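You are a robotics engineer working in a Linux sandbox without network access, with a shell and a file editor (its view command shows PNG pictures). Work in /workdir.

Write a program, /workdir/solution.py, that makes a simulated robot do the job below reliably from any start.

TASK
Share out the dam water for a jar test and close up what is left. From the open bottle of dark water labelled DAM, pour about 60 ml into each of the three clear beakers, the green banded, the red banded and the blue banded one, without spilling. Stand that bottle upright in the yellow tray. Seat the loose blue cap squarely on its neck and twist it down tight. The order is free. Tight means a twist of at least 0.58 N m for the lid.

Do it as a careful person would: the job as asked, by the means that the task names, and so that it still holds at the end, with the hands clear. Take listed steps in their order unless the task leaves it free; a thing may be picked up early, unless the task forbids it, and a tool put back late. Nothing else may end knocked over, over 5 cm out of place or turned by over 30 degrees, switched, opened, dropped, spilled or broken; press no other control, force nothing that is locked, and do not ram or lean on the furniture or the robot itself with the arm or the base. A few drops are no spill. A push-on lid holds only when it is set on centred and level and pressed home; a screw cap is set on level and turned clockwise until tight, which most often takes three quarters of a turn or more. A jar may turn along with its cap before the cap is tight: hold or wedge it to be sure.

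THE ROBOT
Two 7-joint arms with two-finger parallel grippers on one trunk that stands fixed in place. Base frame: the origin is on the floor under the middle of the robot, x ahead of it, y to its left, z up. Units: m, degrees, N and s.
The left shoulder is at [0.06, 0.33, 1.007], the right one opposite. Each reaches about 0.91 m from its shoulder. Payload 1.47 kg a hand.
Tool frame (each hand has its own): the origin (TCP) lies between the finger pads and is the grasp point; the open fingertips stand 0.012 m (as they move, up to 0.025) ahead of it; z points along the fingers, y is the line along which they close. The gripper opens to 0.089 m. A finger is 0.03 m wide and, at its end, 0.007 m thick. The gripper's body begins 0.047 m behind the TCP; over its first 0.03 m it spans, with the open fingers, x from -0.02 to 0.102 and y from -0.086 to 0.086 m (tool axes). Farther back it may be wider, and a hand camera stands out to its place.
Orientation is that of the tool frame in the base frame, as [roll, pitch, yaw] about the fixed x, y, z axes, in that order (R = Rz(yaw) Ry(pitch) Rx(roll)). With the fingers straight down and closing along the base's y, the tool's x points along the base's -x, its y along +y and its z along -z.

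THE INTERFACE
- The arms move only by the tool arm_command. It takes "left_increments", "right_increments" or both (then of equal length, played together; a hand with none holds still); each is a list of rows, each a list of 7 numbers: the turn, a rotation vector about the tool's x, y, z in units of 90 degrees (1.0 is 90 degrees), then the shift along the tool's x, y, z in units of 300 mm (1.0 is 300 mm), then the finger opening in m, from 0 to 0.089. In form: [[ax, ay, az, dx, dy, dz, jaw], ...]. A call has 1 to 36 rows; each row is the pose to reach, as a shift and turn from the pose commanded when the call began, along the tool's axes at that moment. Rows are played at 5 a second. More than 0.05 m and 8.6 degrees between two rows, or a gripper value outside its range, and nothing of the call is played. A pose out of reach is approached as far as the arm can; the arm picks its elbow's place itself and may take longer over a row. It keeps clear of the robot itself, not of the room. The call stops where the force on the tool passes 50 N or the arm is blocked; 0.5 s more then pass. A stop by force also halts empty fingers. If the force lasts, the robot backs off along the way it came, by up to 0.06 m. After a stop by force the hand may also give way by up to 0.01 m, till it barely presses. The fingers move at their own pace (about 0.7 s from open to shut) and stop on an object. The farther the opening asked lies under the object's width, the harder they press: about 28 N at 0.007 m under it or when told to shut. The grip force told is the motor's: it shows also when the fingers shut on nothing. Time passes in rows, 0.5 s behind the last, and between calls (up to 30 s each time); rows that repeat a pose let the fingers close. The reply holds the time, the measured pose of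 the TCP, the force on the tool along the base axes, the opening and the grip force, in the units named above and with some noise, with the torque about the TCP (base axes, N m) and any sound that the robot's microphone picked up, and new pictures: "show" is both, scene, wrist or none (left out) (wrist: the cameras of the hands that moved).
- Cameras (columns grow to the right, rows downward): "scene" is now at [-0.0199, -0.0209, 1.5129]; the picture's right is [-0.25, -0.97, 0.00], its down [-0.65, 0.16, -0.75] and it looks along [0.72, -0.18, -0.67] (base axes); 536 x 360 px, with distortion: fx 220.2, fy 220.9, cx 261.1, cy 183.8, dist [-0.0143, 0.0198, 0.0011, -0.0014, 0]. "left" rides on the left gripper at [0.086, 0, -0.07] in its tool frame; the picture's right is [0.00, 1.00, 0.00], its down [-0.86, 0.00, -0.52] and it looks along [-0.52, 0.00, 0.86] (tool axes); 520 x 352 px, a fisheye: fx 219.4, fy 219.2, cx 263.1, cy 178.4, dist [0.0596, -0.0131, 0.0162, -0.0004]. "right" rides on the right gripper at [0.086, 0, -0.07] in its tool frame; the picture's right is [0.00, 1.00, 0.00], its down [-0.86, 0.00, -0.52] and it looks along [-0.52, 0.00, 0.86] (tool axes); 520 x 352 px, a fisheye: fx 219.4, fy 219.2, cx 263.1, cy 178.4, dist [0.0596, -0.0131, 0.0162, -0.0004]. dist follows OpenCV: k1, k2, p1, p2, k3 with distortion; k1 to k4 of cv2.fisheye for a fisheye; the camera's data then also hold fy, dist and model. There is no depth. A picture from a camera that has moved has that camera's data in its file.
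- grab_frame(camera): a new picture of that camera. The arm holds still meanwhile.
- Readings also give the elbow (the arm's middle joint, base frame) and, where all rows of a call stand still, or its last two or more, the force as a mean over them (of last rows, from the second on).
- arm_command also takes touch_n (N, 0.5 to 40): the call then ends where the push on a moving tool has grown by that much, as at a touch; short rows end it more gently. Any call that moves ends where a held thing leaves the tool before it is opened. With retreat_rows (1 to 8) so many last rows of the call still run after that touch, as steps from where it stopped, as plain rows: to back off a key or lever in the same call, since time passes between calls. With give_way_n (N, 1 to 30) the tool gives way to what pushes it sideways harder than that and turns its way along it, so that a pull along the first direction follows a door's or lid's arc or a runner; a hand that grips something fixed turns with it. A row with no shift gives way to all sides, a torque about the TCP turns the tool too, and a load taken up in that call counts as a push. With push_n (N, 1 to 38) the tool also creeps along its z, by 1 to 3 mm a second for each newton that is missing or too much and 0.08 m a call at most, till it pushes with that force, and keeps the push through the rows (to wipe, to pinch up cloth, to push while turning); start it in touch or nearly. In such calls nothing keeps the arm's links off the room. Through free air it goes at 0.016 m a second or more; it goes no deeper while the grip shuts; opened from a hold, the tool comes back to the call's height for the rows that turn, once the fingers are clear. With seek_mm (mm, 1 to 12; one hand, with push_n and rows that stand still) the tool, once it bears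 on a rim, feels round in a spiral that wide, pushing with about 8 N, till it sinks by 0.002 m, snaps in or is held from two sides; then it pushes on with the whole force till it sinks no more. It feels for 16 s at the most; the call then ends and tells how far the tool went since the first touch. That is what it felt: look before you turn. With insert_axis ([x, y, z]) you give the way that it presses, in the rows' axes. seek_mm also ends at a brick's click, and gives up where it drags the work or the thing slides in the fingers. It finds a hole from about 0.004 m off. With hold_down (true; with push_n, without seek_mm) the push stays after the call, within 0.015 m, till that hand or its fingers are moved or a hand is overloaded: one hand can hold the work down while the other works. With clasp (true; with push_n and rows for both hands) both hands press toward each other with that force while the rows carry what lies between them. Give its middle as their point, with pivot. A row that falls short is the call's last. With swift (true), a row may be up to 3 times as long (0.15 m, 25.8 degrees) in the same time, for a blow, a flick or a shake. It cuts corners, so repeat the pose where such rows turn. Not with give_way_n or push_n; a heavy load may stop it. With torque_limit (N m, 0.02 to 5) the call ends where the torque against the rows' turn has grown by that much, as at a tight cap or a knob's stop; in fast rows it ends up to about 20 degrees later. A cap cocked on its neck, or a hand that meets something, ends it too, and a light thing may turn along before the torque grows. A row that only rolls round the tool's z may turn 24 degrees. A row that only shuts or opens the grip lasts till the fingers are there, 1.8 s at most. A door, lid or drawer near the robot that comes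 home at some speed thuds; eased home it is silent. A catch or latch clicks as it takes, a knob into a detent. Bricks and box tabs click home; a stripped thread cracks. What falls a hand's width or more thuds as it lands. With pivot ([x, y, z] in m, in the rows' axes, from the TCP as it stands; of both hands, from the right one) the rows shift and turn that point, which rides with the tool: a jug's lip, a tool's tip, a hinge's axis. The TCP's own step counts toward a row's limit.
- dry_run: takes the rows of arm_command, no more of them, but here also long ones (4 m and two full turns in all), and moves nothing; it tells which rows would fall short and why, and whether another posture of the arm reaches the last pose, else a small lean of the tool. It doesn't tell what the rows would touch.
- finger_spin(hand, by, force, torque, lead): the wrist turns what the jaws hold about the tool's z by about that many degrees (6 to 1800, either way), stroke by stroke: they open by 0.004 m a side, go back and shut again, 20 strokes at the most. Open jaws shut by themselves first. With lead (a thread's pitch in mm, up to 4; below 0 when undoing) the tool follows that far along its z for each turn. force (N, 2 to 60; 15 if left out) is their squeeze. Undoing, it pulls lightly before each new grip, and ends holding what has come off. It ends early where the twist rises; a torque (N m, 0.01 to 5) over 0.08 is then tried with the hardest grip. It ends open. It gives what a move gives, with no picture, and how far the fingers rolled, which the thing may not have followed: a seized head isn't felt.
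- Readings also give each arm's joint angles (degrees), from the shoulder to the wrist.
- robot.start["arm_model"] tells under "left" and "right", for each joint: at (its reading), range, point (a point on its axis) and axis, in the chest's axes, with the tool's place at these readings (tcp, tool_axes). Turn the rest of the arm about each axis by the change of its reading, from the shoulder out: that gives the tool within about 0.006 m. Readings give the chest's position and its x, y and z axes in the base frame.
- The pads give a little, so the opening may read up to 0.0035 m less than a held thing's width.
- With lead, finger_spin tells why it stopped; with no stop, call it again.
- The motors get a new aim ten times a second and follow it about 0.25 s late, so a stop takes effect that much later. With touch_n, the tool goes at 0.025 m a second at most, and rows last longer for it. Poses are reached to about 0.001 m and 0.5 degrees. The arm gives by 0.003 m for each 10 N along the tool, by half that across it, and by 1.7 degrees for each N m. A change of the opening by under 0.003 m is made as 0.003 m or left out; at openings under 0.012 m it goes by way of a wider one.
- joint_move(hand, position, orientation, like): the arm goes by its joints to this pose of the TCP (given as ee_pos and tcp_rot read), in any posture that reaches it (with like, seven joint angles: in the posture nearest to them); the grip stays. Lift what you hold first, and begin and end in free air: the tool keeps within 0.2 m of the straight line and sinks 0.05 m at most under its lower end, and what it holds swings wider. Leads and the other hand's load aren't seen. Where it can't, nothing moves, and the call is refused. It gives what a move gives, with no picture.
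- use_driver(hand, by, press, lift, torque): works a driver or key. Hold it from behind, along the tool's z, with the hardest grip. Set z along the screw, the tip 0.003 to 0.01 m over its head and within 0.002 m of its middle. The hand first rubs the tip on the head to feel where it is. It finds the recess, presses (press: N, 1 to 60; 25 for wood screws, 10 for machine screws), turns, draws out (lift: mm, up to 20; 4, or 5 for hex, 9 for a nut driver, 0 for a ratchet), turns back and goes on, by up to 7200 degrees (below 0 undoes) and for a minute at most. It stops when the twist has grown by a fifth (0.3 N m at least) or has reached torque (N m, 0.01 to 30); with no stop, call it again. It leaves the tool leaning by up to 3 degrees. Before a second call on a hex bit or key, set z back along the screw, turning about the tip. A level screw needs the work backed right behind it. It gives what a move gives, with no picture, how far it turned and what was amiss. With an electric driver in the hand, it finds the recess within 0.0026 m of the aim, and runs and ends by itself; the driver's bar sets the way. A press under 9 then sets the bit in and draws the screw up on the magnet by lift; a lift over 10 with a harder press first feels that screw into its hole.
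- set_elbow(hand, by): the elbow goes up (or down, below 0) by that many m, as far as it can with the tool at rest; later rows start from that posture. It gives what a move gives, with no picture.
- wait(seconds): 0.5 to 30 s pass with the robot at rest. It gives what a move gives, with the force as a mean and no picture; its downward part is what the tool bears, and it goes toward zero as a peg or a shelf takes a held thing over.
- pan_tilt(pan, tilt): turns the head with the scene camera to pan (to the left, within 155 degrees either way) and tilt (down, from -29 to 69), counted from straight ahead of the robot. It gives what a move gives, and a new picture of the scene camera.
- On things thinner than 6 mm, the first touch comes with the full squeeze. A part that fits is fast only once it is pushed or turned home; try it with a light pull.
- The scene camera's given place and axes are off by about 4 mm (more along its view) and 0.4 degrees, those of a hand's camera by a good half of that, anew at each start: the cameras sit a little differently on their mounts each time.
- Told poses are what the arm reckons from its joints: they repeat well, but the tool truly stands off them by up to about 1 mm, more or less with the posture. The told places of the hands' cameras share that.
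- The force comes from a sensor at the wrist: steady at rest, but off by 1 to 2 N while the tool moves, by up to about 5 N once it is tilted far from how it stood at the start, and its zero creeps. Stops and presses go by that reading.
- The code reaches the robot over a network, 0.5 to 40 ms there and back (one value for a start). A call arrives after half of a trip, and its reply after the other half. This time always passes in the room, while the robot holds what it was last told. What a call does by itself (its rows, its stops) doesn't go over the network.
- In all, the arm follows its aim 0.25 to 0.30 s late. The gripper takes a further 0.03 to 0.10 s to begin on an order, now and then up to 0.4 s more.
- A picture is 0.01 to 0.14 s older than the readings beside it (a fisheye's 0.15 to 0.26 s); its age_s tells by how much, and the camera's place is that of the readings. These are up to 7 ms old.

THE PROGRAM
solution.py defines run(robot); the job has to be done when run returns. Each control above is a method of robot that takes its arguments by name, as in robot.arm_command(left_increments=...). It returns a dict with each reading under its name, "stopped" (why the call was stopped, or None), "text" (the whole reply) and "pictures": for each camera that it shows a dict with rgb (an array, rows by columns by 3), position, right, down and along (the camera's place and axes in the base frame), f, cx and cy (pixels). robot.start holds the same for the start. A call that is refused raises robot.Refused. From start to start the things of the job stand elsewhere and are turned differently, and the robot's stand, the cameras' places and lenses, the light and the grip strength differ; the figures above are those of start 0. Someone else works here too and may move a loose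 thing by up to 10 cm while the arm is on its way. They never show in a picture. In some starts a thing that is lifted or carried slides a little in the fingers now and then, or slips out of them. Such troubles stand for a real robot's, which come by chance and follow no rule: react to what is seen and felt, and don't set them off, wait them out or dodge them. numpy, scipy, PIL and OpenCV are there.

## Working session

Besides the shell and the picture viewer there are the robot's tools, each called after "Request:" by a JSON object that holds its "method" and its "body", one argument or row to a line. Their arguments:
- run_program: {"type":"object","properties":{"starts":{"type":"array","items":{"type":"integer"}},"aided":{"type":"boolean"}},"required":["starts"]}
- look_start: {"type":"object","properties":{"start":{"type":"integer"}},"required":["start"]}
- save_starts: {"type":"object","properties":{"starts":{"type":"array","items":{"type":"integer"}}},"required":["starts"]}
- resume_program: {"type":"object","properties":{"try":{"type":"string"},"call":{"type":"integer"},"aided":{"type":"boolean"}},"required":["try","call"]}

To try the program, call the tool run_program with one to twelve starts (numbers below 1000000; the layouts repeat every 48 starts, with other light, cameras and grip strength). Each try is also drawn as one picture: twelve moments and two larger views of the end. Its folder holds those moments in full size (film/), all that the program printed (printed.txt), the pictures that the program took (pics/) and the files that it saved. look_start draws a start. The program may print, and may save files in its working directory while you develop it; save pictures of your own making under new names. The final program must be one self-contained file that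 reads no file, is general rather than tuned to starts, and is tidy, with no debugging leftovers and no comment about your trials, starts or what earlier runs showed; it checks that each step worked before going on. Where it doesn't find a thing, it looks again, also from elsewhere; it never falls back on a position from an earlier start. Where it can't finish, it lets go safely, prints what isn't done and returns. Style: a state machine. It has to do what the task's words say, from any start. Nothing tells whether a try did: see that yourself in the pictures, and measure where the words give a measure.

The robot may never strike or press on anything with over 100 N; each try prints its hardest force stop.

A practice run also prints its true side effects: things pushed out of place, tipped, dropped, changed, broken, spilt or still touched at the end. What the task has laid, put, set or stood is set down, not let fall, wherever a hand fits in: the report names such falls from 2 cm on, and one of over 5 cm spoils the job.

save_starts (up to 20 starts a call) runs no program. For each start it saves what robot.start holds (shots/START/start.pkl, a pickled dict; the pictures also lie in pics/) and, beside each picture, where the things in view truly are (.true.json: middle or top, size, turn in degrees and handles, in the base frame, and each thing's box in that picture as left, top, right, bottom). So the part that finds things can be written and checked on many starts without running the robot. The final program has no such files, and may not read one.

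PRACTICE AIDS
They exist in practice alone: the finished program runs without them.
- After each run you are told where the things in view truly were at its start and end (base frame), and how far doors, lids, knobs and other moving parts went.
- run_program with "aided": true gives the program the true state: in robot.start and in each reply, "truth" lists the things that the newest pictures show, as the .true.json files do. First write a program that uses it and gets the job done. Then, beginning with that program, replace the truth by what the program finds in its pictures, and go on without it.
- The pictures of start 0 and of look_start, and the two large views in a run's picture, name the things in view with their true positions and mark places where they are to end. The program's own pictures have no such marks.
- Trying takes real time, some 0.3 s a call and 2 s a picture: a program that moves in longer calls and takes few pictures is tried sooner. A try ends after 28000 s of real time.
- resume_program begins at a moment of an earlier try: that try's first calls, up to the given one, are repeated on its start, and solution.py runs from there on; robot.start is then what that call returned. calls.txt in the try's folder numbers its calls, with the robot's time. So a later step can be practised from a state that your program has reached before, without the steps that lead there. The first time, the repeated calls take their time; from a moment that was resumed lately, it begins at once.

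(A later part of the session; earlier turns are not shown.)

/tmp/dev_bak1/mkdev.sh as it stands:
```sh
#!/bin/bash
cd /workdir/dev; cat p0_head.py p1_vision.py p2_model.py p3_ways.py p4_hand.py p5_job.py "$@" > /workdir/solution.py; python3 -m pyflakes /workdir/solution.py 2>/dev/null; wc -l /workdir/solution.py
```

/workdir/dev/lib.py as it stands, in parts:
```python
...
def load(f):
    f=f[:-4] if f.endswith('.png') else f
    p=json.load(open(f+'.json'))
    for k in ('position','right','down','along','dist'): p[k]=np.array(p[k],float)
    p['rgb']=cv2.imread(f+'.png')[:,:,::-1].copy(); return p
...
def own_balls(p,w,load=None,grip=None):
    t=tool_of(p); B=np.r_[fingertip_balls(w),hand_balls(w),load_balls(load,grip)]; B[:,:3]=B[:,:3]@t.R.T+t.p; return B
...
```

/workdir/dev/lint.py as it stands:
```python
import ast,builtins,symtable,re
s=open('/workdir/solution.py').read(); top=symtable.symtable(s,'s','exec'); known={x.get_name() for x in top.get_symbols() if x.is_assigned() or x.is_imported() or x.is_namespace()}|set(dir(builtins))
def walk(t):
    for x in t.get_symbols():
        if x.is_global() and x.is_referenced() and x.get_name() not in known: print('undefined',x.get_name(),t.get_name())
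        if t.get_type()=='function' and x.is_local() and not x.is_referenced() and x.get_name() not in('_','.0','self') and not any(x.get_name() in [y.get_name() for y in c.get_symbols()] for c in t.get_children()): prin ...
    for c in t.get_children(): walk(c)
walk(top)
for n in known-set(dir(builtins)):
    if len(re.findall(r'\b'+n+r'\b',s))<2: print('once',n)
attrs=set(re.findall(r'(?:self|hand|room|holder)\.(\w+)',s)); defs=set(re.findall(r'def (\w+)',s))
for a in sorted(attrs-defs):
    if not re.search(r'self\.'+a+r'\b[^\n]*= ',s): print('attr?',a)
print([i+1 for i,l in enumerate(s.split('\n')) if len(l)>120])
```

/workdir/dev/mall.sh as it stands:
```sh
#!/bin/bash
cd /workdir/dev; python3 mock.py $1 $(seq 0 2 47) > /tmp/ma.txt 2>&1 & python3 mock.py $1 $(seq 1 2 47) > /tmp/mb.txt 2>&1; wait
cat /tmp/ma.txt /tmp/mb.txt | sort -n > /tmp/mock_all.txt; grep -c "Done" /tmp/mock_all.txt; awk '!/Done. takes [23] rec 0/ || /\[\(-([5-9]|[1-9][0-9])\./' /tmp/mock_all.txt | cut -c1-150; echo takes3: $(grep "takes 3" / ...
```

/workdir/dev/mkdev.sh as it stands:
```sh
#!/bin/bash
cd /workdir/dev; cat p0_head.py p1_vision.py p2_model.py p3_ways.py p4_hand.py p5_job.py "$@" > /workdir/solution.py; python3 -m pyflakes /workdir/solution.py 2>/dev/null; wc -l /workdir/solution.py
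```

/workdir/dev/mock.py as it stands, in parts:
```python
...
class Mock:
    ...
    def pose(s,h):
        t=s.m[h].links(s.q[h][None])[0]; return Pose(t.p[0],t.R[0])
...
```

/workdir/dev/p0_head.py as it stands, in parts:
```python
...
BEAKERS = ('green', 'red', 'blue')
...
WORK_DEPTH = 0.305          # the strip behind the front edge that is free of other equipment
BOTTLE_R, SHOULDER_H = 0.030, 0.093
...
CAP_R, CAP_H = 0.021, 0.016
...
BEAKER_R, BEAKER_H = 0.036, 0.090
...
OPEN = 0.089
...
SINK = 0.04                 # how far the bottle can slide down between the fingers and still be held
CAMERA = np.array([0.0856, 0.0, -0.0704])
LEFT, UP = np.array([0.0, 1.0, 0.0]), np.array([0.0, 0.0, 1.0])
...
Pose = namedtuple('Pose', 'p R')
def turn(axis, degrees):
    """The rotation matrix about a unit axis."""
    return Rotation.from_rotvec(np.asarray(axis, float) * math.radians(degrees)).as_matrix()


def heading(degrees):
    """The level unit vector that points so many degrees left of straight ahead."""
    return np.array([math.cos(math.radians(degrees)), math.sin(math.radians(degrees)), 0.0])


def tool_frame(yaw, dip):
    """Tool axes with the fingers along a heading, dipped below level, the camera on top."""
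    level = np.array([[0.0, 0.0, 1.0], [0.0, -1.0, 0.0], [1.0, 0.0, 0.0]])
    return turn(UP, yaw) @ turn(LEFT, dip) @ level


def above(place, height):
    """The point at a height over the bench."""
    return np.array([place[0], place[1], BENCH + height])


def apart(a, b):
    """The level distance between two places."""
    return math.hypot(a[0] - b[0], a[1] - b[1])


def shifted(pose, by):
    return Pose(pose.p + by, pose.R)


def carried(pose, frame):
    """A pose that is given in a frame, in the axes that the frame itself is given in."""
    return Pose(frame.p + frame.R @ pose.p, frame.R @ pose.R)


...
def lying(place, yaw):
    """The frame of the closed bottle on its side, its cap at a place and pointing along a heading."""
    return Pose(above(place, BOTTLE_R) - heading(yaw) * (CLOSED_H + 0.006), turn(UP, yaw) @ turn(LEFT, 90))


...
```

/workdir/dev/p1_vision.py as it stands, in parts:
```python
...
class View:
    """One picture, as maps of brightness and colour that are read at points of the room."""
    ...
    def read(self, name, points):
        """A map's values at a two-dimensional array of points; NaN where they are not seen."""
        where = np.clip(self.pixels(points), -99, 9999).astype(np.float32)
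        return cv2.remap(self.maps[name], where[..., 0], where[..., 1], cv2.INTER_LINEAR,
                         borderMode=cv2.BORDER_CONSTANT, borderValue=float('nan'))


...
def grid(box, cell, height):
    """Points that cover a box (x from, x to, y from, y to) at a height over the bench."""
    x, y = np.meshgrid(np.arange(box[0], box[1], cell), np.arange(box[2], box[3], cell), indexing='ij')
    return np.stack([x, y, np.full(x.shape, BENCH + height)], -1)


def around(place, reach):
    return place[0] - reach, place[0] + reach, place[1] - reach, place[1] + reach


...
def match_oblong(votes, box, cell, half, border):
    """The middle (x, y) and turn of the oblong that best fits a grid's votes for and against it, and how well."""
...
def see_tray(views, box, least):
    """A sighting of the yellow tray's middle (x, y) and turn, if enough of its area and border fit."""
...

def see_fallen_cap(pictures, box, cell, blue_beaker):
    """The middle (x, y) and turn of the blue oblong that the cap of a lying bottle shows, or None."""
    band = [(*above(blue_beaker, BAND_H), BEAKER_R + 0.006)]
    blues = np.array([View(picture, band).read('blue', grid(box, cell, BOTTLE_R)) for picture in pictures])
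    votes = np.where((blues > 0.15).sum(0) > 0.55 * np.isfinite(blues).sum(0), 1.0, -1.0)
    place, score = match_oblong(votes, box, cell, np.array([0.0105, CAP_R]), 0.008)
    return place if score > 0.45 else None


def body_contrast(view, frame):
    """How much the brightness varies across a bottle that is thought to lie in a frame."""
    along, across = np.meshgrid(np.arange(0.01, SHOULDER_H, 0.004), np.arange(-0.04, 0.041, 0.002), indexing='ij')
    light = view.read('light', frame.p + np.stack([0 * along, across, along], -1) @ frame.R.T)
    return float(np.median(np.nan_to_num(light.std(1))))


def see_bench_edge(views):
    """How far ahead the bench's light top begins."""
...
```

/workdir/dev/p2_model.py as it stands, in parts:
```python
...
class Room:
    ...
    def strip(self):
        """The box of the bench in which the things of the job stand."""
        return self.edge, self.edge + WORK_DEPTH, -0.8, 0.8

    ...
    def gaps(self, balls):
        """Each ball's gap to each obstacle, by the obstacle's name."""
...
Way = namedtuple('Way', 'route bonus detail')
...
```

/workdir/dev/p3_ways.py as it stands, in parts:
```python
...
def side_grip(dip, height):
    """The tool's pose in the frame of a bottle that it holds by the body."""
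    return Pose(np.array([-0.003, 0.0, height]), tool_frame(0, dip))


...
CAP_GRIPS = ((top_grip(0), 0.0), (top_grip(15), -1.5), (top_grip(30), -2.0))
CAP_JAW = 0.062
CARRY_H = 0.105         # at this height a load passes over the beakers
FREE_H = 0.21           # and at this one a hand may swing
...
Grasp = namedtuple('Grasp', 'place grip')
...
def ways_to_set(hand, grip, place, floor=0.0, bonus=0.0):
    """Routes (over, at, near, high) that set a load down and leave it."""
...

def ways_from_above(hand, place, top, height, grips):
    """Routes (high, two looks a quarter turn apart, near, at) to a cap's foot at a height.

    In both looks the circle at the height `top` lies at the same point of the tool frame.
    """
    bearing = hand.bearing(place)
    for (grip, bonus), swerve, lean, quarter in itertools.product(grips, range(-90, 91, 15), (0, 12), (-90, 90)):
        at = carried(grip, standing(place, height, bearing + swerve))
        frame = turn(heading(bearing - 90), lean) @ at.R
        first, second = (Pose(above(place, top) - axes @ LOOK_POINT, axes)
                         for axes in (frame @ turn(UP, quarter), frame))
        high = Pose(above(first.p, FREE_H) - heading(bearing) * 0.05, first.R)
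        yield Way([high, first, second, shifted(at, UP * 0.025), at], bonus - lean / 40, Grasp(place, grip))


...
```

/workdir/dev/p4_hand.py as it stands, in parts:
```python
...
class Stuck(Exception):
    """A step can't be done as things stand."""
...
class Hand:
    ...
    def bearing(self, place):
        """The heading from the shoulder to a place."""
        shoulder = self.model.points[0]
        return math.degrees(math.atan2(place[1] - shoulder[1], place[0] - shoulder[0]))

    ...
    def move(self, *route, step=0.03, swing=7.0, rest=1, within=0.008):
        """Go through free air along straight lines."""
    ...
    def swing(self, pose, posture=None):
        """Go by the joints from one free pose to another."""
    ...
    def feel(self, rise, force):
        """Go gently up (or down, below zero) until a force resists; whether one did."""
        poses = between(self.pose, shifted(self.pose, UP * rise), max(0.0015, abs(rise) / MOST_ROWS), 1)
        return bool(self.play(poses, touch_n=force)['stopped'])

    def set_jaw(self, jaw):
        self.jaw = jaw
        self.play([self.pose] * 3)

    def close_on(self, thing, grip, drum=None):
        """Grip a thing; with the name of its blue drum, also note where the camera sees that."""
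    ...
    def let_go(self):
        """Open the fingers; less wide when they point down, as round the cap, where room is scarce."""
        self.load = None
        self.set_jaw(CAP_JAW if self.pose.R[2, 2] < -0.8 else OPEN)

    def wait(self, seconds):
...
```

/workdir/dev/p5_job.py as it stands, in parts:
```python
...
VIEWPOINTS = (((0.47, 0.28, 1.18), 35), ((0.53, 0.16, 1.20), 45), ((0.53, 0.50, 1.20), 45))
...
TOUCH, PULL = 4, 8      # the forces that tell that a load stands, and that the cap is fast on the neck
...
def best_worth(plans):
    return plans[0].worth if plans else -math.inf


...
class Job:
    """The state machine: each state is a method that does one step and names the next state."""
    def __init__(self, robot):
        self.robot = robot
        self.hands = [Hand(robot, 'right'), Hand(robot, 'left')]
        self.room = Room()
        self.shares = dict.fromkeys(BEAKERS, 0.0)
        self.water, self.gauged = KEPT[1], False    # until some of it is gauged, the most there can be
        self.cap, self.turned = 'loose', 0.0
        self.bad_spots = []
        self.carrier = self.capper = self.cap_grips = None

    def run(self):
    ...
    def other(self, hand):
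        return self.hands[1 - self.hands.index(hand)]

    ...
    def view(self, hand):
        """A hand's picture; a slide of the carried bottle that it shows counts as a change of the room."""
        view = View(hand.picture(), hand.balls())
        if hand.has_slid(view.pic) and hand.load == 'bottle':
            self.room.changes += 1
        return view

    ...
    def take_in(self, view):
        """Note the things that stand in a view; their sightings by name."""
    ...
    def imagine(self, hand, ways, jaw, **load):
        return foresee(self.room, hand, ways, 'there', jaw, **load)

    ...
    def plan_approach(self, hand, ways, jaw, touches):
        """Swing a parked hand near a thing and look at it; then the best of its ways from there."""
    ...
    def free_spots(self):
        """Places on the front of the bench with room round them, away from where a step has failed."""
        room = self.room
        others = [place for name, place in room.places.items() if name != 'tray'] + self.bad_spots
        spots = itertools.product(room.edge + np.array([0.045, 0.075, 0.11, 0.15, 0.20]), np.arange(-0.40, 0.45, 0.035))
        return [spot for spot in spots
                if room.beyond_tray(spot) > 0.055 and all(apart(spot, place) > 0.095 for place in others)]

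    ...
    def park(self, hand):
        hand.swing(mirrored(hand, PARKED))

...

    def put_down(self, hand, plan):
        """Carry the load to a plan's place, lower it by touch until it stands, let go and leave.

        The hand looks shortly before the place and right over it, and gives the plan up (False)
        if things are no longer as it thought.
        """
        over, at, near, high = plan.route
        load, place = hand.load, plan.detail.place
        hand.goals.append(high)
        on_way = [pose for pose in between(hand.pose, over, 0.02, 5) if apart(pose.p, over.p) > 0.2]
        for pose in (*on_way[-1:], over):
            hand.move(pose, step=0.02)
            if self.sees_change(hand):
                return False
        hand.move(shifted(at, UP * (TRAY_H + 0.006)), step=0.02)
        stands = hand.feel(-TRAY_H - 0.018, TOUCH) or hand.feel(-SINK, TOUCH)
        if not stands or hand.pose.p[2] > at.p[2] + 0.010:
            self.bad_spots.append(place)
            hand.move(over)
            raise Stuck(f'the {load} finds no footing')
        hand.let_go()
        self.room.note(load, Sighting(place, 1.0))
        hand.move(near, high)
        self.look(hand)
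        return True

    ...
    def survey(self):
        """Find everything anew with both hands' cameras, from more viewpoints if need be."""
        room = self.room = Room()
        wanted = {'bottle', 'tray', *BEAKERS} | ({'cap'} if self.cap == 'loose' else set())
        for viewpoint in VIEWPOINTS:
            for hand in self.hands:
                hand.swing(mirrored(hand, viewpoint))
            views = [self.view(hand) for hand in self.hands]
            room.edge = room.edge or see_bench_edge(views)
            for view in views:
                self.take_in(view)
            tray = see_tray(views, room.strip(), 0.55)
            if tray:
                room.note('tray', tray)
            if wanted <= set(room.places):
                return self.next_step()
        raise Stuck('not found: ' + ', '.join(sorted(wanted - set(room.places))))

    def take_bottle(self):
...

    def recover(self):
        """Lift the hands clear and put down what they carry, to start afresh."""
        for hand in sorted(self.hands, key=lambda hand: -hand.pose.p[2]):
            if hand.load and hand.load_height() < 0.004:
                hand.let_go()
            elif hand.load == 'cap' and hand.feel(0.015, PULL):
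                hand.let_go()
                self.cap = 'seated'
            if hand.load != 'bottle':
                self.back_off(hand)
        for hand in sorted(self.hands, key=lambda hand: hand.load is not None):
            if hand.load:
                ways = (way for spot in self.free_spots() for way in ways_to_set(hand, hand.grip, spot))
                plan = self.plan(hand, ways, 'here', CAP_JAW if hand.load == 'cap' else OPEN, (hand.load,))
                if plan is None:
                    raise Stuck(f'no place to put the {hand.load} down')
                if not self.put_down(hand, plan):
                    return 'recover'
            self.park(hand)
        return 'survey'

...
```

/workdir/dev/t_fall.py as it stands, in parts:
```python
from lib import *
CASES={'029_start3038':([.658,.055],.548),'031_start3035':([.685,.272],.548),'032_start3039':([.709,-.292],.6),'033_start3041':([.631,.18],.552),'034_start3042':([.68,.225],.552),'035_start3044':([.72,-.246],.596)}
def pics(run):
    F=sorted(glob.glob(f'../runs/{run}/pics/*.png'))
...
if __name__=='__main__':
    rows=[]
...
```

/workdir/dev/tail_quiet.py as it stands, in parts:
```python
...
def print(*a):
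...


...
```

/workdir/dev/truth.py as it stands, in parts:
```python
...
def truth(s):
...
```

```bash
cd /workdir/dev; cat > t_fall5.py <<'E'
from t_fall import *
def sc(views,box,cell):
    share = np.mean([view.read('blue', grid(box, cell, BOTTLE_R)) > 0.15 for view in views], 0)
    return match_oblong(np.where(share > 0.55, 1.0, -1.0), box, cell, np.array([0.0105, CAP_R]), 0.008)
for run in sorted(glob.glob('../runs/02[89]*')):
    F=[f for f in sorted(glob.glob(run+'/pics/*.png')) if '/000_' not in f]; s=int(run[-4:])%48; edge=json.load(open('edges.json'))[str(s)]['edge']; T=truth(s)
    p,x=sc([View(load(f)) for f in F[-2:]],(edge,edge+WORK_DEPTH,-.8,.8),.002)
    if x>.4: print(run[-4:],p,'%.2f'%x,'blue',T['blue'],'tray',T['tray'])
E
python3 t_fall5.py
```

```text
3033 [ 0.87  -0.412 99.   ] 0.57 blue [0.816, -0.363] tray [0.743, 0.123, 137.0]
3037 [  0.624   0.16  135.   ] 0.54 blue [0.62, 0.148] tray [0.729, 0.494, -90.0]
3038 [  0.694   0.008 153.   ] 0.65 blue [0.611, -0.001] tray [0.672, 0.42, -109.0]
3040 [ 0.686 -0.092 81.   ] 0.57 blue [0.661, -0.08] tray [0.644, 0.57, 80.0]
3045 [ 0.724 -0.108 72.   ] 0.69 blue [0.702, -0.094] tray [0.743, 0.502, -150.0]
```

```bash
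cd /workdir/dev; python3 - <<'E'
def sub(f,a,b):
    s=open(f).read(); assert s.count(a)==1,(f,a,s.count(a)); open(f,'w').write(s.replace(a,b))
s=open('p1_vision.py').read()
a=s.index('def see_fallen_cap('); b=s.index('def body_contrast(')
s=s[:a]+'''def see_fallen_cap(views, box, cell, blue_beaker):
    """The middle (x, y) and turn of the blue oblong that most views show of a lying bottle's cap, or None."""
    points = grid(box, cell, BOTTLE_R)
    blue = np.mean([view.read('blue', points) > 0.15 for view in views], 0) > 0.55
    blue &= np.linalg.norm(points[..., :2] - blue_beaker, axis=-1) > BEAKER_R
    place, score = match_oblong(np.where(blue, 1.0, -1.0), box, cell, np.array([0.0105, CAP_R]), 0.008)
    return place if score > 0.45 else None


'''+s[b:]
open('p1_vision.py','w').write(s)

sub('p3_ways.py','''CAP_JAW = 0.062
''','''# Grips on the lying bottle.  One at its foot gets in beside a beaker, but can only lay it down elsewhere.
FALLEN_GRIPS = ((side_grip(15, 0.06), 0.0), (side_grip(0, 0.06), 0.0), (side_grip(0, 0.04), -0.5),
                (side_grip(-15, 0.075), -1.0), (side_grip(-15, 0.018), -5.0), (side_grip(-30, 0.018), -5.5))
CAP_JAW, FALLEN_JAW = 0.062, 0.076
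''')
sub('p3_ways.py','''def ways_from_above(''','''def ways_to_pick_up(frame):
    """Routes (high, near, at, lifted) that take the lying bottle from above."""
    for (grip, bonus), roll in itertools.product(FALLEN_GRIPS, (-12, 0, 12)):
        at = carried(grip, Pose(frame.p, frame.R @ turn(UP, roll)))
        route = [shifted(at, UP * height) for height in (0.17, 0.05, 0.0, 0.15)]
        yield Way(route, bonus - abs(roll) / 24, Grasp(frame.p, grip))


def ways_to_lay(hand, grip, place):
    """Routes (over, at, near, high) that lay the closed bottle down, as a last resort, and leave it."""
    for swerve in range(-90, 91, 30):
        yaw = hand.bearing(place) + swerve
        at = carried(grip, lying(place + heading(yaw)[:2] * 0.06, yaw))
        yield Way([shifted(at, UP * height) for height in (0.12, 0.0, 0.06, 0.17)], -10.0, Grasp(place, grip))


def ways_from_above(''')

sub('p4_hand.py','''        """Open the fingers; less wide when they point down, as round the cap, where room is scarce."""
        self.load = None
        self.set_jaw(CAP_JAW if self.pose.R[2, 2] < -0.8 else OPEN)
''','''        """Open the fingers; less wide when they point down, as round the cap, where room is scarce."""
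        narrow, self.load = self.load != 'bottle' and self.pose.R[2, 2] < -0.8, None
        self.set_jaw(CAP_JAW if narrow else OPEN)
''')

sub('p5_job.py','''        self.carrier = self.capper = self.cap_grips = None
''','''        self.carrier = self.capper = self.cap_grips = self.fallen = None
''')
sub('p5_job.py','''        for viewpoint in VIEWPOINTS:
''','''        views = []
        for viewpoint in VIEWPOINTS:
''')
sub('p5_job.py','''            views = [self.view(hand) for hand in self.hands]
            room.edge = room.edge or see_bench_edge(views)
            for view in views:
                self.take_in(view)
            tray = see_tray(views, room.strip(), 0.55)
''','''            views += [self.view(hand) for hand in self.hands]
            room.edge = room.edge or see_bench_edge(views)
            for view in views[-2:]:
                self.take_in(view)
            tray = see_tray(views[-2:], room.strip(), 0.55)
''')
sub('p5_job.py','''        raise Stuck('not found: ' + ', '.join(sorted(wanted - set(room.places))))
''','''        missing = sorted(wanted - set(room.places))
        if missing == ['bottle'] and self.cap == 'tight':
            self.fallen = see_fallen_cap(views, room.strip(), 0.002, room.places['blue'])
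            if self.fallen is not None:
                return 'pick_up_fallen'
        raise Stuck('not found: ' + ', '.join(missing))
''')
sub('p5_job.py','''    def put_down(self, hand, plan):''','''    def look_down_on_fallen(self):
        """The lying bottle's frame, from right over its cap.  The body is on the side where it shows and has room."""
        hand, room = self.hands[int(self.fallen[1] > 0)], self.room
        self.park(self.other(hand))
        axes = tool_frame(hand.bearing(self.fallen), 60)
        hand.swing(Pose(above(self.fallen, 0.30) - axes @ CAMERA, axes))
        view = self.view(hand)
        self.park(hand)
        cap = see_fallen_cap([view], around(self.fallen, 0.045), 0.001, room.places['blue'])
        if cap is None:
            raise Stuck('the fallen bottle is not in sight')

        def likelihood(frame):
            body = np.array([(*frame.p + frame.R[:, 2] * height, BOTTLE_R - 0.01) for height in (0.02, 0.05, 0.08)])
            return body_contrast(view, frame) + 10 * min(np.min(list(room.gaps(body).values())), 0)

        return max((lying(cap, cap[2] + half_turn) for half_turn in (0, 180)), key=likelihood)

    def put_down(self, hand, plan):''')
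sub('p5_job.py','''    def recover(self):''','''    def pick_up_fallen(self):
        """Take the closed bottle where it has fallen on its side; it is then put down like any other load."""
        ways = list(ways_to_pick_up(self.look_down_on_fallen()))
        hand = max(self.hands, key=lambda hand: best_worth(self.imagine(hand, ways, FALLEN_JAW)))
        plan = self.plan_approach(hand, lambda: ways, FALLEN_JAW, ('bottle',))
        high, near, at, lifted = plan.route
        hand.move(high, near, step=0.02)
        if hand.feel(at.p[2] - near.p[2], PULL):
            raise Stuck('the fingers do not get round the fallen bottle')
        hand.close_on('bottle', plan.detail.grip)
        hand.move(lifted, step=0.015)
        return 'recover'

    def recover(self):''')
sub('p5_job.py','''                ways = (way for spot in self.free_spots() for way in ways_to_set(hand, hand.grip, spot))
''','''                ways = [way for spot in self.free_spots() for way in ways_to_set(hand, hand.grip, spot)]
                if self.cap == 'tight':
                    ways += [way for spot in self.free_spots() if spot[0] > self.room.edge + 0.09
                             for way in ways_to_lay(hand, hand.grip, spot)]
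''')
E
cat > tail_fallen.py <<'E'


def run(robot):
    job = Job(robot)
    job.cap, job.shares = 'tight', dict.fromkeys(BEAKERS, 60.0)
    plan0, look0 = job.plan, job.look_down_on_fallen

    def plan(hand, ways, start, jaw, touches):
        p = plan0(hand, ways, start, jaw, touches)
        print('   plan', hand.name, start, p and (round(p.worth, 1), np.round(p.detail.place, 3), np.round(p.detail.grip.p[2], 3), round(math.degrees(math.asin(-p.detail.grip.R[2, 2])))))
        return p

    def look():
        f = look0()
        print('   middle', (f.p + f.R[:, 2] * 0.066).round(3), f.R[:, 2].round(2))
        return f
    job.plan, job.look_down_on_fallen = plan, look
    job.run()
E
./mkdev.sh tail_fallen.py; tail -3 ../runs/031_start3035/calls.txt
```

```text
1681 /workdir/solution.py
205 374.5 s joint_move
206 374.6 s grab_frame
207 377.6 s joint_move
```

Request:
{"method": "resume_program", "body": {
  "try": "031_start3035",
  "call": 207
}}

```text
start 3035: the program ran to its end; ended at 487 s after 66 calls; force stops 0; side effects: none; picture: runs/036_start3035/film.png
truly, at the start (base frame, m): sample bottle middle [0.784, 0.282, 0.946], turned -147.0 degrees; green banded beaker middle [0.594, -0.029, 0.925], turned -155.0 degrees; red banded beaker middle [0.758, -0.348, 0.925], turned -77.0 degrees; blue banded beaker middle [0.731, -0.093, 0.925], turned -155.0 degrees; yellow fittings tray top [0.715, 0.497, 0.883], turned -172.0 degrees
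truly, at the end (base frame, m): sample bottle middle [0.713, 0.488, 0.95], turned -45.0 degrees; green banded beaker middle [0.594, -0.029, 0.925], turned -155.0 degrees; red banded beaker middle [0.758, -0.348, 0.925], turned -77.0 degrees; blue banded beaker middle [0.731, -0.093, 0.925], turned -155.0 degrees; yellow fittings tray top [0.715, 0.497, 0.883], turned -172.0 degrees; lid middle [0.713, 0.488, 1.013], turned -79.0 degrees; fittings tray middle [0.715, 0.497, 0.9], turned -172.0 degrees
truly, parts that move: vials drawer slides from 0 (shut) to 368 (open) mm: 0 at the start, 0 to 0 on the way, 0 at the end; acidity meter read button slides from 0 (shut) to 3 (open) mm: -0 at the start, -0 to -0 on the way, -0 at the end; acidity meter power button slides from 0 (shut) to 3 (open) mm: -0 at the start, -0 to -0 on the way, -0 at the end; electrode arm slides from 0 (shut) to 90 (open) mm: 0.1 at the start, 0.1 to 0.1 on the way, 0.1 at the end; stirring paddle turns from 0 (shut) to 360 (open) degrees: -0 at the start, -0 to -0 on the way, -0 at the end; acidity meter cal button slides from 0 (shut) to 3 (open) mm: -0 at the start, -0 to -0 on the way, -0 at the end; dishes drawer slides from 0 (shut) to 368 (open) mm: 0 at the start, 0 to 0 on the way, 0 at the end
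survey
pick_up_fallen
   middle [0.682 0.279 0.91 ] [ 0.99 -0.1   0.  ]
   plan left swing (np.float64(-0.2), array([0.617, 0.286, 0.91 ]), np.float64(0.06), 0)
   plan left here (np.float64(-0.2), array([0.617, 0.286, 0.91 ]), np.float64(0.06), 0)
recover
   plan left here (np.float64(-0.6), array([0.593, 0.23 ]), np.float64(0.06), 0)
survey
take_bottle
   plan left swing (np.float64(-1.7), array([0.591, 0.229]), np.float64(0.062), 22)
   plan left here (np.float64(-1.7), array([0.592, 0.225]), np.float64(0.062), 22)
stand_in_tray
   plan left here (np.float64(-0.5), array([0.713, 0.49 ]), np.float64(0.062), 22)
survey
Done.
```

Request:
{"method": "resume_program", "body": {
  "try": "029_start3038",
  "call": 171
}}

```text
start 3038: the program ran to its end; ended at 459 s after 98 calls; force stops 0; side effects: none; picture: runs/037_start3038/film.png
truly, at the start (base frame, m): sample bottle middle [0.711, 0.181, 0.946], turned 108.0 degrees; green banded beaker middle [0.717, 0.088, 0.925], turned -88.0 degrees; red banded beaker middle [0.72, -0.045, 0.925], turned -171.0 degrees; blue banded beaker middle [0.611, -0.001, 0.925], turned -45.0 degrees; yellow fittings tray top [0.672, 0.42, 0.883], turned -109.0 degrees
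truly, at the end (base frame, m): sample bottle middle [0.664, 0.425, 0.95], turned -95.0 degrees; green banded beaker middle [0.717, 0.088, 0.925], turned -88.0 degrees; red banded beaker middle [0.72, -0.045, 0.925], turned -171.0 degrees; blue banded beaker middle [0.611, -0.001, 0.925], turned -45.0 degrees; yellow fittings tray top [0.672, 0.42, 0.883], turned -110.0 degrees; lid middle [0.664, 0.425, 1.013], turned -179.0 degrees; fittings tray middle [0.672, 0.42, 0.9], turned -110.0 degrees
truly, parts that move: vials drawer slides from 0 (shut) to 368 (open) mm: 0 at the start, 0 to 0 on the way, 0 at the end; electrode arm slides from 0 (shut) to 90 (open) mm: 0.1 at the start, 0.1 to 0.1 on the way, 0.1 at the end; turbidity meter lid turns from 0 (shut) to 100 (open) degrees: -0 at the start, -0 to -0 on the way, -0 at the end; ball valve handle turns from 0 (shut) to 90 (open) degrees: -0 at the start, -0 to -0 on the way, -0 at the end; turbidity meter power button slides from 0 (shut) to 3 (open) mm: -0 at the start, -0 to -0 on the way, -0 at the end; turbidity meter zero button slides from 0 (shut) to 3 (open) mm: -0 at the start, -0 to -0 on the way, -0 at the end; turbidity meter read button slides from 0 (shut) to 3 (open) mm: -0 at the start, -0 to -0 on the way, -0 at the end; left glassware cupboard door turns from 0 (shut) to 100 (open) degrees: 0 at the start, 0 to 0 on the way, 0 at the end
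survey
pick_up_fallen
   middle [0.661 0.063 0.91 ] [ 0.63 -0.78  0.  ]
   plan left swing (np.float64(-10.3), array([0.62 , 0.114, 0.91 ]), np.float64(0.018), -15)
   plan left here (np.float64(-8.1), array([0.62 , 0.114, 0.91 ]), np.float64(0.018), -15)
recover
   plan left here (np.float64(-10.2), array([0.662, 0.195]), np.float64(0.018), -15)
survey
pick_up_fallen
   middle [0.668 0.201 0.91 ] [0.98 0.21 0.  ]
   plan left swing (np.float64(-1.3), array([0.604, 0.187, 0.91 ]), np.float64(0.04), 0)
   plan left here (np.float64(-1.4), array([0.604, 0.187, 0.91 ]), np.float64(0.04), 0)
recover
   plan left here (np.float64(-1.3), array([0.597, 0.195]), np.float64(0.04), 0)
survey
take_bottle
   plan left swing (np.float64(-1.7), array([0.595, 0.199]), np.float64(0.062), 22)
   plan left here (np.float64(-1.7), array([0.594, 0.197]), np.float64(0.062), 22)
stand_in_tray
   plan left here (np.float64(-0.4), array([0.663, 0.425]), np.float64(0.062), 22)
survey
Done.
```

Request:
{"method": "resume_program", "body": {
  "try": "032_start3039",
  "call": 190
}}

```text
start 3039: the program ran to its end; ended at 587 s after 140 calls; force stops 0; side effects: none; picture: runs/038_start3039/film.png
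truly, at the start (base frame, m): sample bottle middle [0.761, 0.007, 0.946], turned 173.0 degrees; green banded beaker middle [0.749, -0.125, 0.925], turned -48.0 degrees; red banded beaker middle [0.828, -0.276, 0.925], turned -134.0 degrees; blue banded beaker middle [0.664, -0.353, 0.925], turned 23.0 degrees; yellow fittings tray top [0.7, 0.219, 0.883], turned -109.0 degrees
truly, at the end (base frame, m): sample bottle middle [0.697, 0.223, 0.95], turned -117.0 degrees; green banded beaker middle [0.749, -0.125, 0.925], turned -48.0 degrees; red banded beaker middle [0.828, -0.276, 0.925], turned -134.0 degrees; blue banded beaker middle [0.664, -0.353, 0.925], turned 23.0 degrees; yellow fittings tray top [0.7, 0.219, 0.883], turned -109.0 degrees; lid middle [0.697, 0.223, 1.013], turned 135.0 degrees; fittings tray middle [0.7, 0.219, 0.9], turned -109.0 degrees
truly, parts that move: ball valve handle turns from 0 (shut) to 90 (open) degrees: -0 at the start, -0 to -0 on the way, -0 at the end; pump rollers turns from 0 (shut) to 360 (open) degrees: -0 at the start, -0 to -0 on the way, -0 at the end; dosing pump dose dial turns from 0 (shut) to 120 (open) degrees: -0 at the start, -0 to -0 on the way, -0 at the end; elbows drawer slides from 0 (shut) to 368 (open) mm: 0 at the start, 0 to 0 on the way, 0 at the end; vials drawer slides from 0 (shut) to 368 (open) mm: 0 at the start, 0 to 0 on the way, 0 at the end; dishes drawer slides from 0 (shut) to 368 (open) mm: 0 at the start, 0 to 0 on the way, 0 at the end; acidity meter read button slides from 0 (shut) to 3 (open) mm: -0 at the start, -0 to -0 on the way, -0 at the end; acidity meter power button slides from 0 (shut) to 3 (open) mm: -0 at the start, -0 to -0 on the way, -0 at the end
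survey
pick_up_fallen
   middle [ 0.71  -0.285  0.91 ] [ 0.74 -0.67  0.  ]
   plan right swing (np.float64(-6.8), array([ 0.661, -0.241,  0.91 ]), np.float64(0.018), -15)
   plan right here (np.float64(-6.3), array([ 0.661, -0.241,  0.91 ]), np.float64(0.018), -15)
recover
   plan right here (np.float64(-10.4), array([ 0.71 , -0.015]), np.float64(0.018), -15)
survey
pick_up_fallen
   middle [ 0.717 -0.012  0.91 ] [ 0.99 -0.1   0.  ]
   plan left swing (np.float64(-5.6), array([ 0.652, -0.005,  0.91 ]), np.float64(0.018), -15)
   plan left here (np.float64(-5.5), array([ 0.652, -0.005,  0.91 ]), np.float64(0.018), -15)
recover
   plan left here (np.float64(-10.6), array([0.75, 0.44]), np.float64(0.018), -15)
survey
pick_up_fallen
   middle [0.747 0.445 0.91 ] [ 0.91 -0.41  0.  ]
   plan left swing (np.float64(-2.5), array([0.687, 0.472, 0.91 ]), np.float64(0.075), -15)
   plan left here (np.float64(-2.5), array([0.687, 0.472, 0.91 ]), np.float64(0.075), -15)
recover
   plan left here (np.float64(-0.7), array([ 0.645, -0.155]), np.float64(0.075), -15)
survey
take_bottle
   plan right swing (np.float64(-1.8), array([ 0.647, -0.151]), np.float64(0.062), 22)
   plan right here (np.float64(-1.8), array([ 0.646, -0.152]), np.float64(0.062), 22)
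stand_in_tray
   plan right here (np.float64(-0.7), array([0.7  , 0.225]), np.float64(0.062), 22)
survey
Done.
```

Request:
{"method": "resume_program", "body": {
  "try": "033_start3041",
  "call": 183
}}

```text
start 3041: the program ran to its end; ended at 463 s after 68 calls; force stops 0; side effects: none; picture: runs/039_start3041/film.png
truly, at the start (base frame, m): sample bottle middle [0.79, 0.139, 0.946], turned 45.0 degrees; green banded beaker middle [0.764, -0.007, 0.925], turned -85.0 degrees; red banded beaker middle [0.754, -0.247, 0.925], turned -157.0 degrees; blue banded beaker middle [0.719, -0.148, 0.925], turned -176.0 degrees; yellow fittings tray top [0.665, 0.556, 0.883], turned 7.0 degrees
truly, at the end (base frame, m): sample bottle middle [0.673, 0.551, 0.95], turned 84.0 degrees; green banded beaker middle [0.764, -0.007, 0.925], turned -85.0 degrees; red banded beaker middle [0.754, -0.247, 0.925], turned -157.0 degrees; blue banded beaker middle [0.719, -0.148, 0.925], turned -176.0 degrees; yellow fittings tray top [0.665, 0.556, 0.883], turned 7.0 degrees; lid middle [0.673, 0.551, 1.013], turned 90.0 degrees; fittings tray middle [0.665, 0.556, 0.9], turned 7.0 degrees
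truly, parts that move: turbidity meter lid turns from 0 (shut) to 100 (open) degrees: -0 at the start, -0 to -0 on the way, -0 at the end; electrode arm slides from 0 (shut) to 90 (open) mm: 0.1 at the start, 0.1 to 0.1 on the way, 0.1 at the end; ball valve handle turns from 0 (shut) to 90 (open) degrees: -0 at the start, -0 to -0 on the way, -0 at the end; elbows drawer slides from 0 (shut) to 368 (open) mm: 0 at the start, 0 to 0 on the way, 0 at the end; dosing pump dose dial turns from 0 (shut) to 120 (open) degrees: -0 at the start, -0 to -0 on the way, -0 at the end; left glassware cupboard door turns from 0 (shut) to 100 (open) degrees: 0 at the start, 0 to 0 on the way, 0 at the end; turbidity meter power button slides from 0 (shut) to 3 (open) mm: -0 at the start, -0 to -0 on the way, -0 at the end; acidity meter read button slides from 0 (shut) to 3 (open) mm: -0 at the start, -0 to -0 on the way, -0 at the end
survey
pick_up_fallen
   middle [0.631 0.18  0.91 ] [0.1  0.99 0.  ]
   plan left swing (np.float64(-0.1), array([0.624, 0.115, 0.91 ]), np.float64(0.06), 0)
   plan left here (np.float64(-0.1), array([0.624, 0.115, 0.91 ]), np.float64(0.06), 0)
recover
   plan left here (np.float64(-0.3), array([ 0.597, -0.225]), np.float64(0.06), 0)
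survey
take_bottle
   plan left swing (np.float64(-1.7), array([ 0.596, -0.227]), np.float64(0.062), 22)
   plan left here (np.float64(-1.7), array([ 0.598, -0.226]), np.float64(0.062), 22)
stand_in_tray
   plan left here (np.float64(-0.6), array([0.672, 0.555]), np.float64(0.062), 22)
survey
Done.
```

```bash
cd /workdir/dev; ls ../runs | tail -6; grep -n "fallen\|FALLEN\|SINK\|ways_to_lay" p*.py | cut -c1-150; wc -l ../solution.py
```

```text
034_start3042
035_start3044
036_start3035
037_start3038
038_start3039
039_start3041
p0_head.py:43:SINK = 0.04                 # how far the bottle can slide down between the fingers and still be held
p1_vision.py:323:def see_fallen_cap(views, box, cell, blue_beaker):
p3_ways.py:21:FALLEN_GRIPS = ((side_grip(15, 0.06), 0.0), (side_grip(0, 0.06), 0.0), (side_grip(0, 0.04), -0.5),
p3_ways.py:23:CAP_JAW, FALLEN_JAW = 0.062, 0.076
p3_ways.py:81:    for (grip, bonus), roll in itertools.product(FALLEN_GRIPS, (-12, 0, 12)):
p3_ways.py:87:def ways_to_lay(hand, grip, place):
p4_hand.py:122:            self.grip, self.drum = shifted(self.grip, UP * SINK), None
p5_job.py:59:        self.carrier = self.capper = self.cap_grips = self.fallen = None
p5_job.py:316:    def look_down_on_fallen(self):
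p5_job.py:318:        hand, room = self.hands[int(self.fallen[1] > 0)], self.room
p5_job.py:320:        axes = tool_frame(hand.bearing(self.fallen), 60)
p5_job.py:321:        hand.swing(Pose(above(self.fallen, 0.30) - axes @ CAMERA, axes))
p5_job.py:324:        cap = see_fallen_cap([view], around(self.fallen, 0.045), 0.001, room.places['blue'])
p5_job.py:326:            raise Stuck('the fallen bottle is not in sight')
p5_job.py:349:        stands = hand.feel(-TRAY_H - 0.018, TOUCH) or hand.feel(-SINK, TOUCH)
p5_job.py:381:            self.fallen = see_fallen_cap(views, room.strip(), 0.002, room.places['blue'])
p5_job.py:382:            if self.fallen is not None:
p5_job.py:383:                return 'pick_up_fallen'
p5_job.py:579:    def pick_up_fallen(self):
p5_job.py:580:        """Take the closed bottle where it has fallen on its side; it is then put down like any other load."""
p5_job.py:581:        ways = list(ways_to_pick_up(self.look_down_on_fallen()))
p5_job.py:582:        hand = max(self.hands, key=lambda hand: best_worth(self.imagine(hand, ways, FALLEN_JAW)))
p5_job.py:583:        plan = self.plan_approach(hand, lambda: ways, FALLEN_JAW, ('bottle',))
p5_job.py:587:            raise Stuck('the fingers do not get round the fallen bottle')
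p5_job.py:607:                             for way in ways_to_lay(hand, hand.grip, spot)]
1681 ../solution.py
```

View /workdir/runs/037_start3038/film.png

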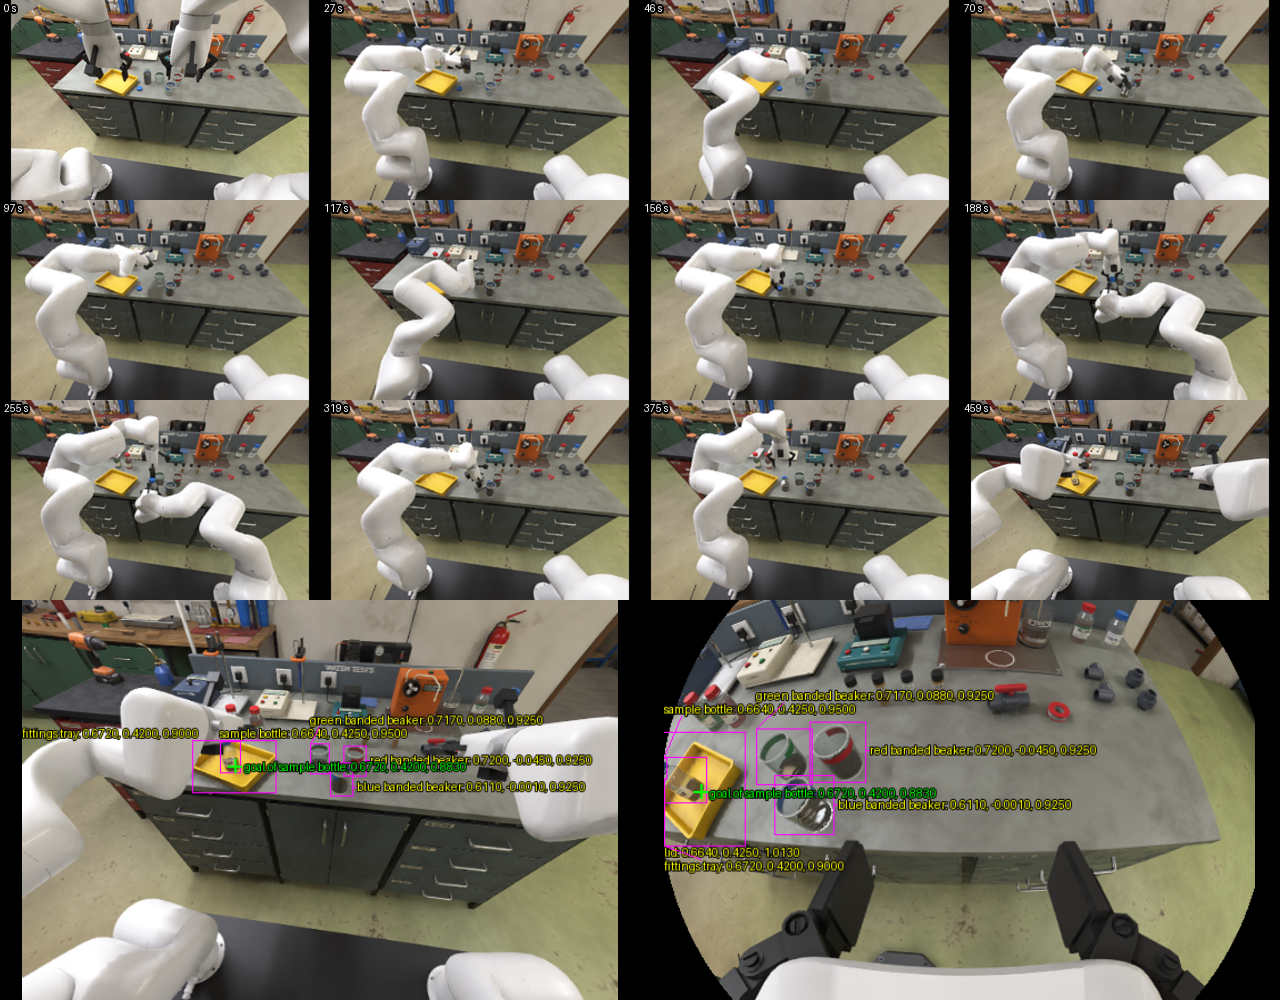

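```bash
cd /workdir/dev; python3 - <<'E'
def sub(f,a,b):
    s=open(f).read(); assert s.count(a)==1,(f,a,s.count(a)); open(f,'w').write(s.replace(a,b))
sub('p3_ways.py','''    """Routes (over, at, near, high) that lay the closed bottle down, as a last resort, and leave it."""
    for swerve in range(-90, 91, 30):
        yaw = hand.bearing(place) + swerve
        at = carried(grip, lying(place + heading(yaw)[:2] * 0.06, yaw))
        yield Way([shifted(at, UP * height) for height in (0.12, 0.0, 0.06, 0.17)], -10.0, Grasp(place, grip))
''','''    """Routes (over, at, near, high) that, as a last resort, lay the closed bottle down within easy reach."""
    for swerve in range(-90, 91, 30):
        yaw = hand.bearing(place) + swerve
        cap = place + heading(yaw)[:2] * 0.06
        route = [shifted(carried(grip, lying(cap, yaw)), UP * height) for height in (0.12, 0.0, 0.06, 0.17)]
        yield Way(route, -20 * apart(cap, hand.model.points[0]), Grasp(place, grip))
''')
sub('p5_job.py','''        if not stands or hand.pose.p[2] > at.p[2] + 0.010:
''','''        if not stands or hand.pose.p[2] > at.p[2] + (0.010 if hand.drum else SINK):
''')
E
./mkdev.sh; python3 lint.py; ./mall.sh; cat t_survey.py | head -30
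```

```text
1664 /workdir/solution.py
unused step path
unused swing path
unused place band_colour
unused jaw fingertip_balls
unused linkage hand_balls
unused radius gaps
unused level gaps
unused worth foresee
unused at ways_to_pick_up
unused grip ways_to_pour
unused here rows
unused others free_spots
attr? DRUMS
attr? WIDTHS
[]
48
13 Done. takes 2 rec 0 cap right sim 326 cpu 10 worst [(-7.7, 'bottle', 'left'), (-2.7, 'cap', 'left')]
32 Done. takes 2 rec 0 cap left sim 291 cpu 11 worst [(-5.7, 'bottle', 'left'), (-2.9, 'cap', 'left')]
36 Done. takes 2 rec 0 cap left sim 300 cpu 8 worst [(-6.0, 'bottle', 'right'), (-3.2, 'cap', 'left')]
39 Done. takes 2 rec 0 cap right sim 291 cpu 8 worst [(-10.1, 'bottle', 'right'), (-4.6, 'cap', 'right')]
41 Done. takes 2 rec 0 cap left sim 304 cpu 11 worst [(-9.0, 'bottle', 'right'), (-6.2, 'bottle', 'right')]
43 Done. takes 2 rec 0 cap right sim 290 cpu 9 worst [(-8.6, 'bottle', 'right'), (-4.7, 'cap', 'right')]
takes3: 6 11 24 27 33
import json,glob,sys,time
from truth import truth
for f in ('p0_head.py','p1_vision.py'): exec(open('/workdir/dev/'+f).read())
def load(f):
    f=f[:-4] if f.endswith('.png') else f
    p=json.load(open(f+'.json'))
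    for k in ('position','right','down','along','dist'): p[k]=np.array(p[k],float)
    p['rgb']=cv2.imread(f+'.png')[:,:,::-1].copy(); return p
if __name__=='__main__':
  for s in range(1,13):
    d=f'/workdir/runs/009_start{s}/pics/'; T=truth(s); t0=time.time()
    V=[View(load(sorted(glob.glob(d+f'*_{c}.png'))[-1])) for c in ('left','right')]
    e=see_bench_edge(V); box=(e,e+0.33,-0.8,0.8); o=f'{s:2d} e={e:.3f}'
    for v in V:
        F=see_beakers(v,box)
        for k in ('bottle','cap','closed'):
            x=see_blue(v,box,k)
            if x: F[k]=x
        o+=' |'+''.join(' %s %.0f(%.1f)'%(k[:2],1000*apart(F[k].place,T.get(k,(0,0))),F[k].worth) for k in F)
    tr,sc=see_tray(V,box); print(o,'| tray %.0f %.0f %.2f'%(1000*apart(tr,T['tray']),(tr[2]-T['tray'][2]+90)%180-90,sc),'%.1fs'%(time.time()-t0))
```

```bash
cd /workdir/dev; cat > t_tray.py <<'E'
from lib import *
old={}; exec(open('clean_v4.py').read(),old)
E=json.load(open('edges.json')); D=[]
for run in sorted(glob.glob('../runs/02[589]*')):
    s=int(run.split('start')[-1])%48; T=np.array(truth(s)['tray']); box=(E[str(s)]['edge'],E[str(s)]['edge']+WORK_DEPTH,-.8,.8)
    F=[f for f in sorted(glob.glob(run+'/pics/*.png')) if '/000_' not in f]
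    V=[View(p,own_balls(p,.089)) for p in map(load,F[:2])]
    a,b=old['see_tray'](V,box,.55),see_tray(V,box,.55)
    if not(a and b): print(run,a,b); continue
    D.append([1e3*apart(x.place,T) for x in(a,b)]+[abs((x.place[2]-T[2]+90)%180-90) for x in(a,b)]+[a.worth,b.worth])
D=np.array(D); print(len(D),'mm old/new, deg old/new, worth old/new\nmean',D.mean(0),'\nmax',D.max(0))
E
python3 t_tray.py; ./mkdev.sh tail_fallen.py; tail -1 ../runs/034_start3042/calls.txt ../runs/035_start3044/calls.txt 2>/dev/null || (tail -n1 ../runs/034_start3042/calls.txt; tail -n1 ../runs/035_start3044/calls.txt)
```

```text
36 mm old/new, deg old/new, worth old/new
mean [7.0471 7.0917 1.0833 0.8889 1.6353 1.6374] 
max [13.3417 13.3417  4.      4.      1.9276  1.9165]
1682 /workdir/solution.py
179 323.8 s joint_move
179 319.9 s joint_move
```

Request:
{"method": "resume_program", "body": {
  "try": "034_start3042",
  "call": 179
}}

```text
start 3042: the program ran to its end; ended at 441 s after 68 calls; force stops 0; side effects: none; picture: runs/040_start3042/film.png
truly, at the start (base frame, m): sample bottle middle [0.725, 0.144, 0.946], turned 99.0 degrees; green banded beaker middle [0.767, -0.158, 0.925], turned 108.0 degrees; red banded beaker middle [0.706, -0.272, 0.925], turned -61.0 degrees; blue banded beaker middle [0.704, -0.059, 0.925], turned -7.0 degrees; yellow fittings tray top [0.723, 0.426, 0.883], turned -32.0 degrees
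truly, at the end (base frame, m): sample bottle middle [0.725, 0.421, 0.95], turned -158.0 degrees; green banded beaker middle [0.767, -0.158, 0.925], turned 108.0 degrees; red banded beaker middle [0.706, -0.272, 0.925], turned -61.0 degrees; blue banded beaker middle [0.704, -0.059, 0.925], turned -7.0 degrees; yellow fittings tray top [0.723, 0.426, 0.883], turned -32.0 degrees; lid middle [0.725, 0.421, 1.013], turned 114.0 degrees; fittings tray middle [0.723, 0.426, 0.9], turned -32.0 degrees
truly, parts that move: electrode arm slides from 0 (shut) to 90 (open) mm: 0.1 at the start, 0.1 to 0.1 on the way, 0.1 at the end; ball valve handle turns from 0 (shut) to 90 (open) degrees: -0 at the start, -0 to -0 on the way, -0 at the end; turbidity meter lid turns from 0 (shut) to 100 (open) degrees: -0 at the start, -0 to -0 on the way, -0 at the end; elbows drawer slides from 0 (shut) to 368 (open) mm: 0 at the start, 0 to 0 on the way, 0 at the end; vials drawer slides from 0 (shut) to 368 (open) mm: 0 at the start, 0 to 0 on the way, 0 at the end; acidity meter read button slides from 0 (shut) to 3 (open) mm: -0 at the start, -0 to -0 on the way, -0 at the end; turbidity meter power button slides from 0 (shut) to 3 (open) mm: -0 at the start, -0 to -0 on the way, -0 at the end; turbidity meter zero button slides from 0 (shut) to 3 (open) mm: -0 at the start, -0 to -0 on the way, -0 at the end
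survey
pick_up_fallen
   middle [0.681 0.232 0.91 ] [ 0.97 -0.26  0.  ]
   plan left swing (np.float64(-0.6), array([0.617, 0.249, 0.91 ]), np.float64(0.06), 0)
   plan left here (np.float64(-0.6), array([0.617, 0.249, 0.91 ]), np.float64(0.06), 0)
recover
   plan left here (np.float64(-0.4), array([ 0.597, -0.225]), np.float64(0.06), 0)
survey
take_bottle
   plan left swing (np.float64(-1.7), array([ 0.6  , -0.223]), np.float64(0.062), 22)
   plan left here (np.float64(-1.7), array([ 0.599, -0.225]), np.float64(0.062), 22)
stand_in_tray
   plan left here (np.float64(-1.3), array([0.727, 0.425]), np.float64(0.062), 22)
survey
Done.
```

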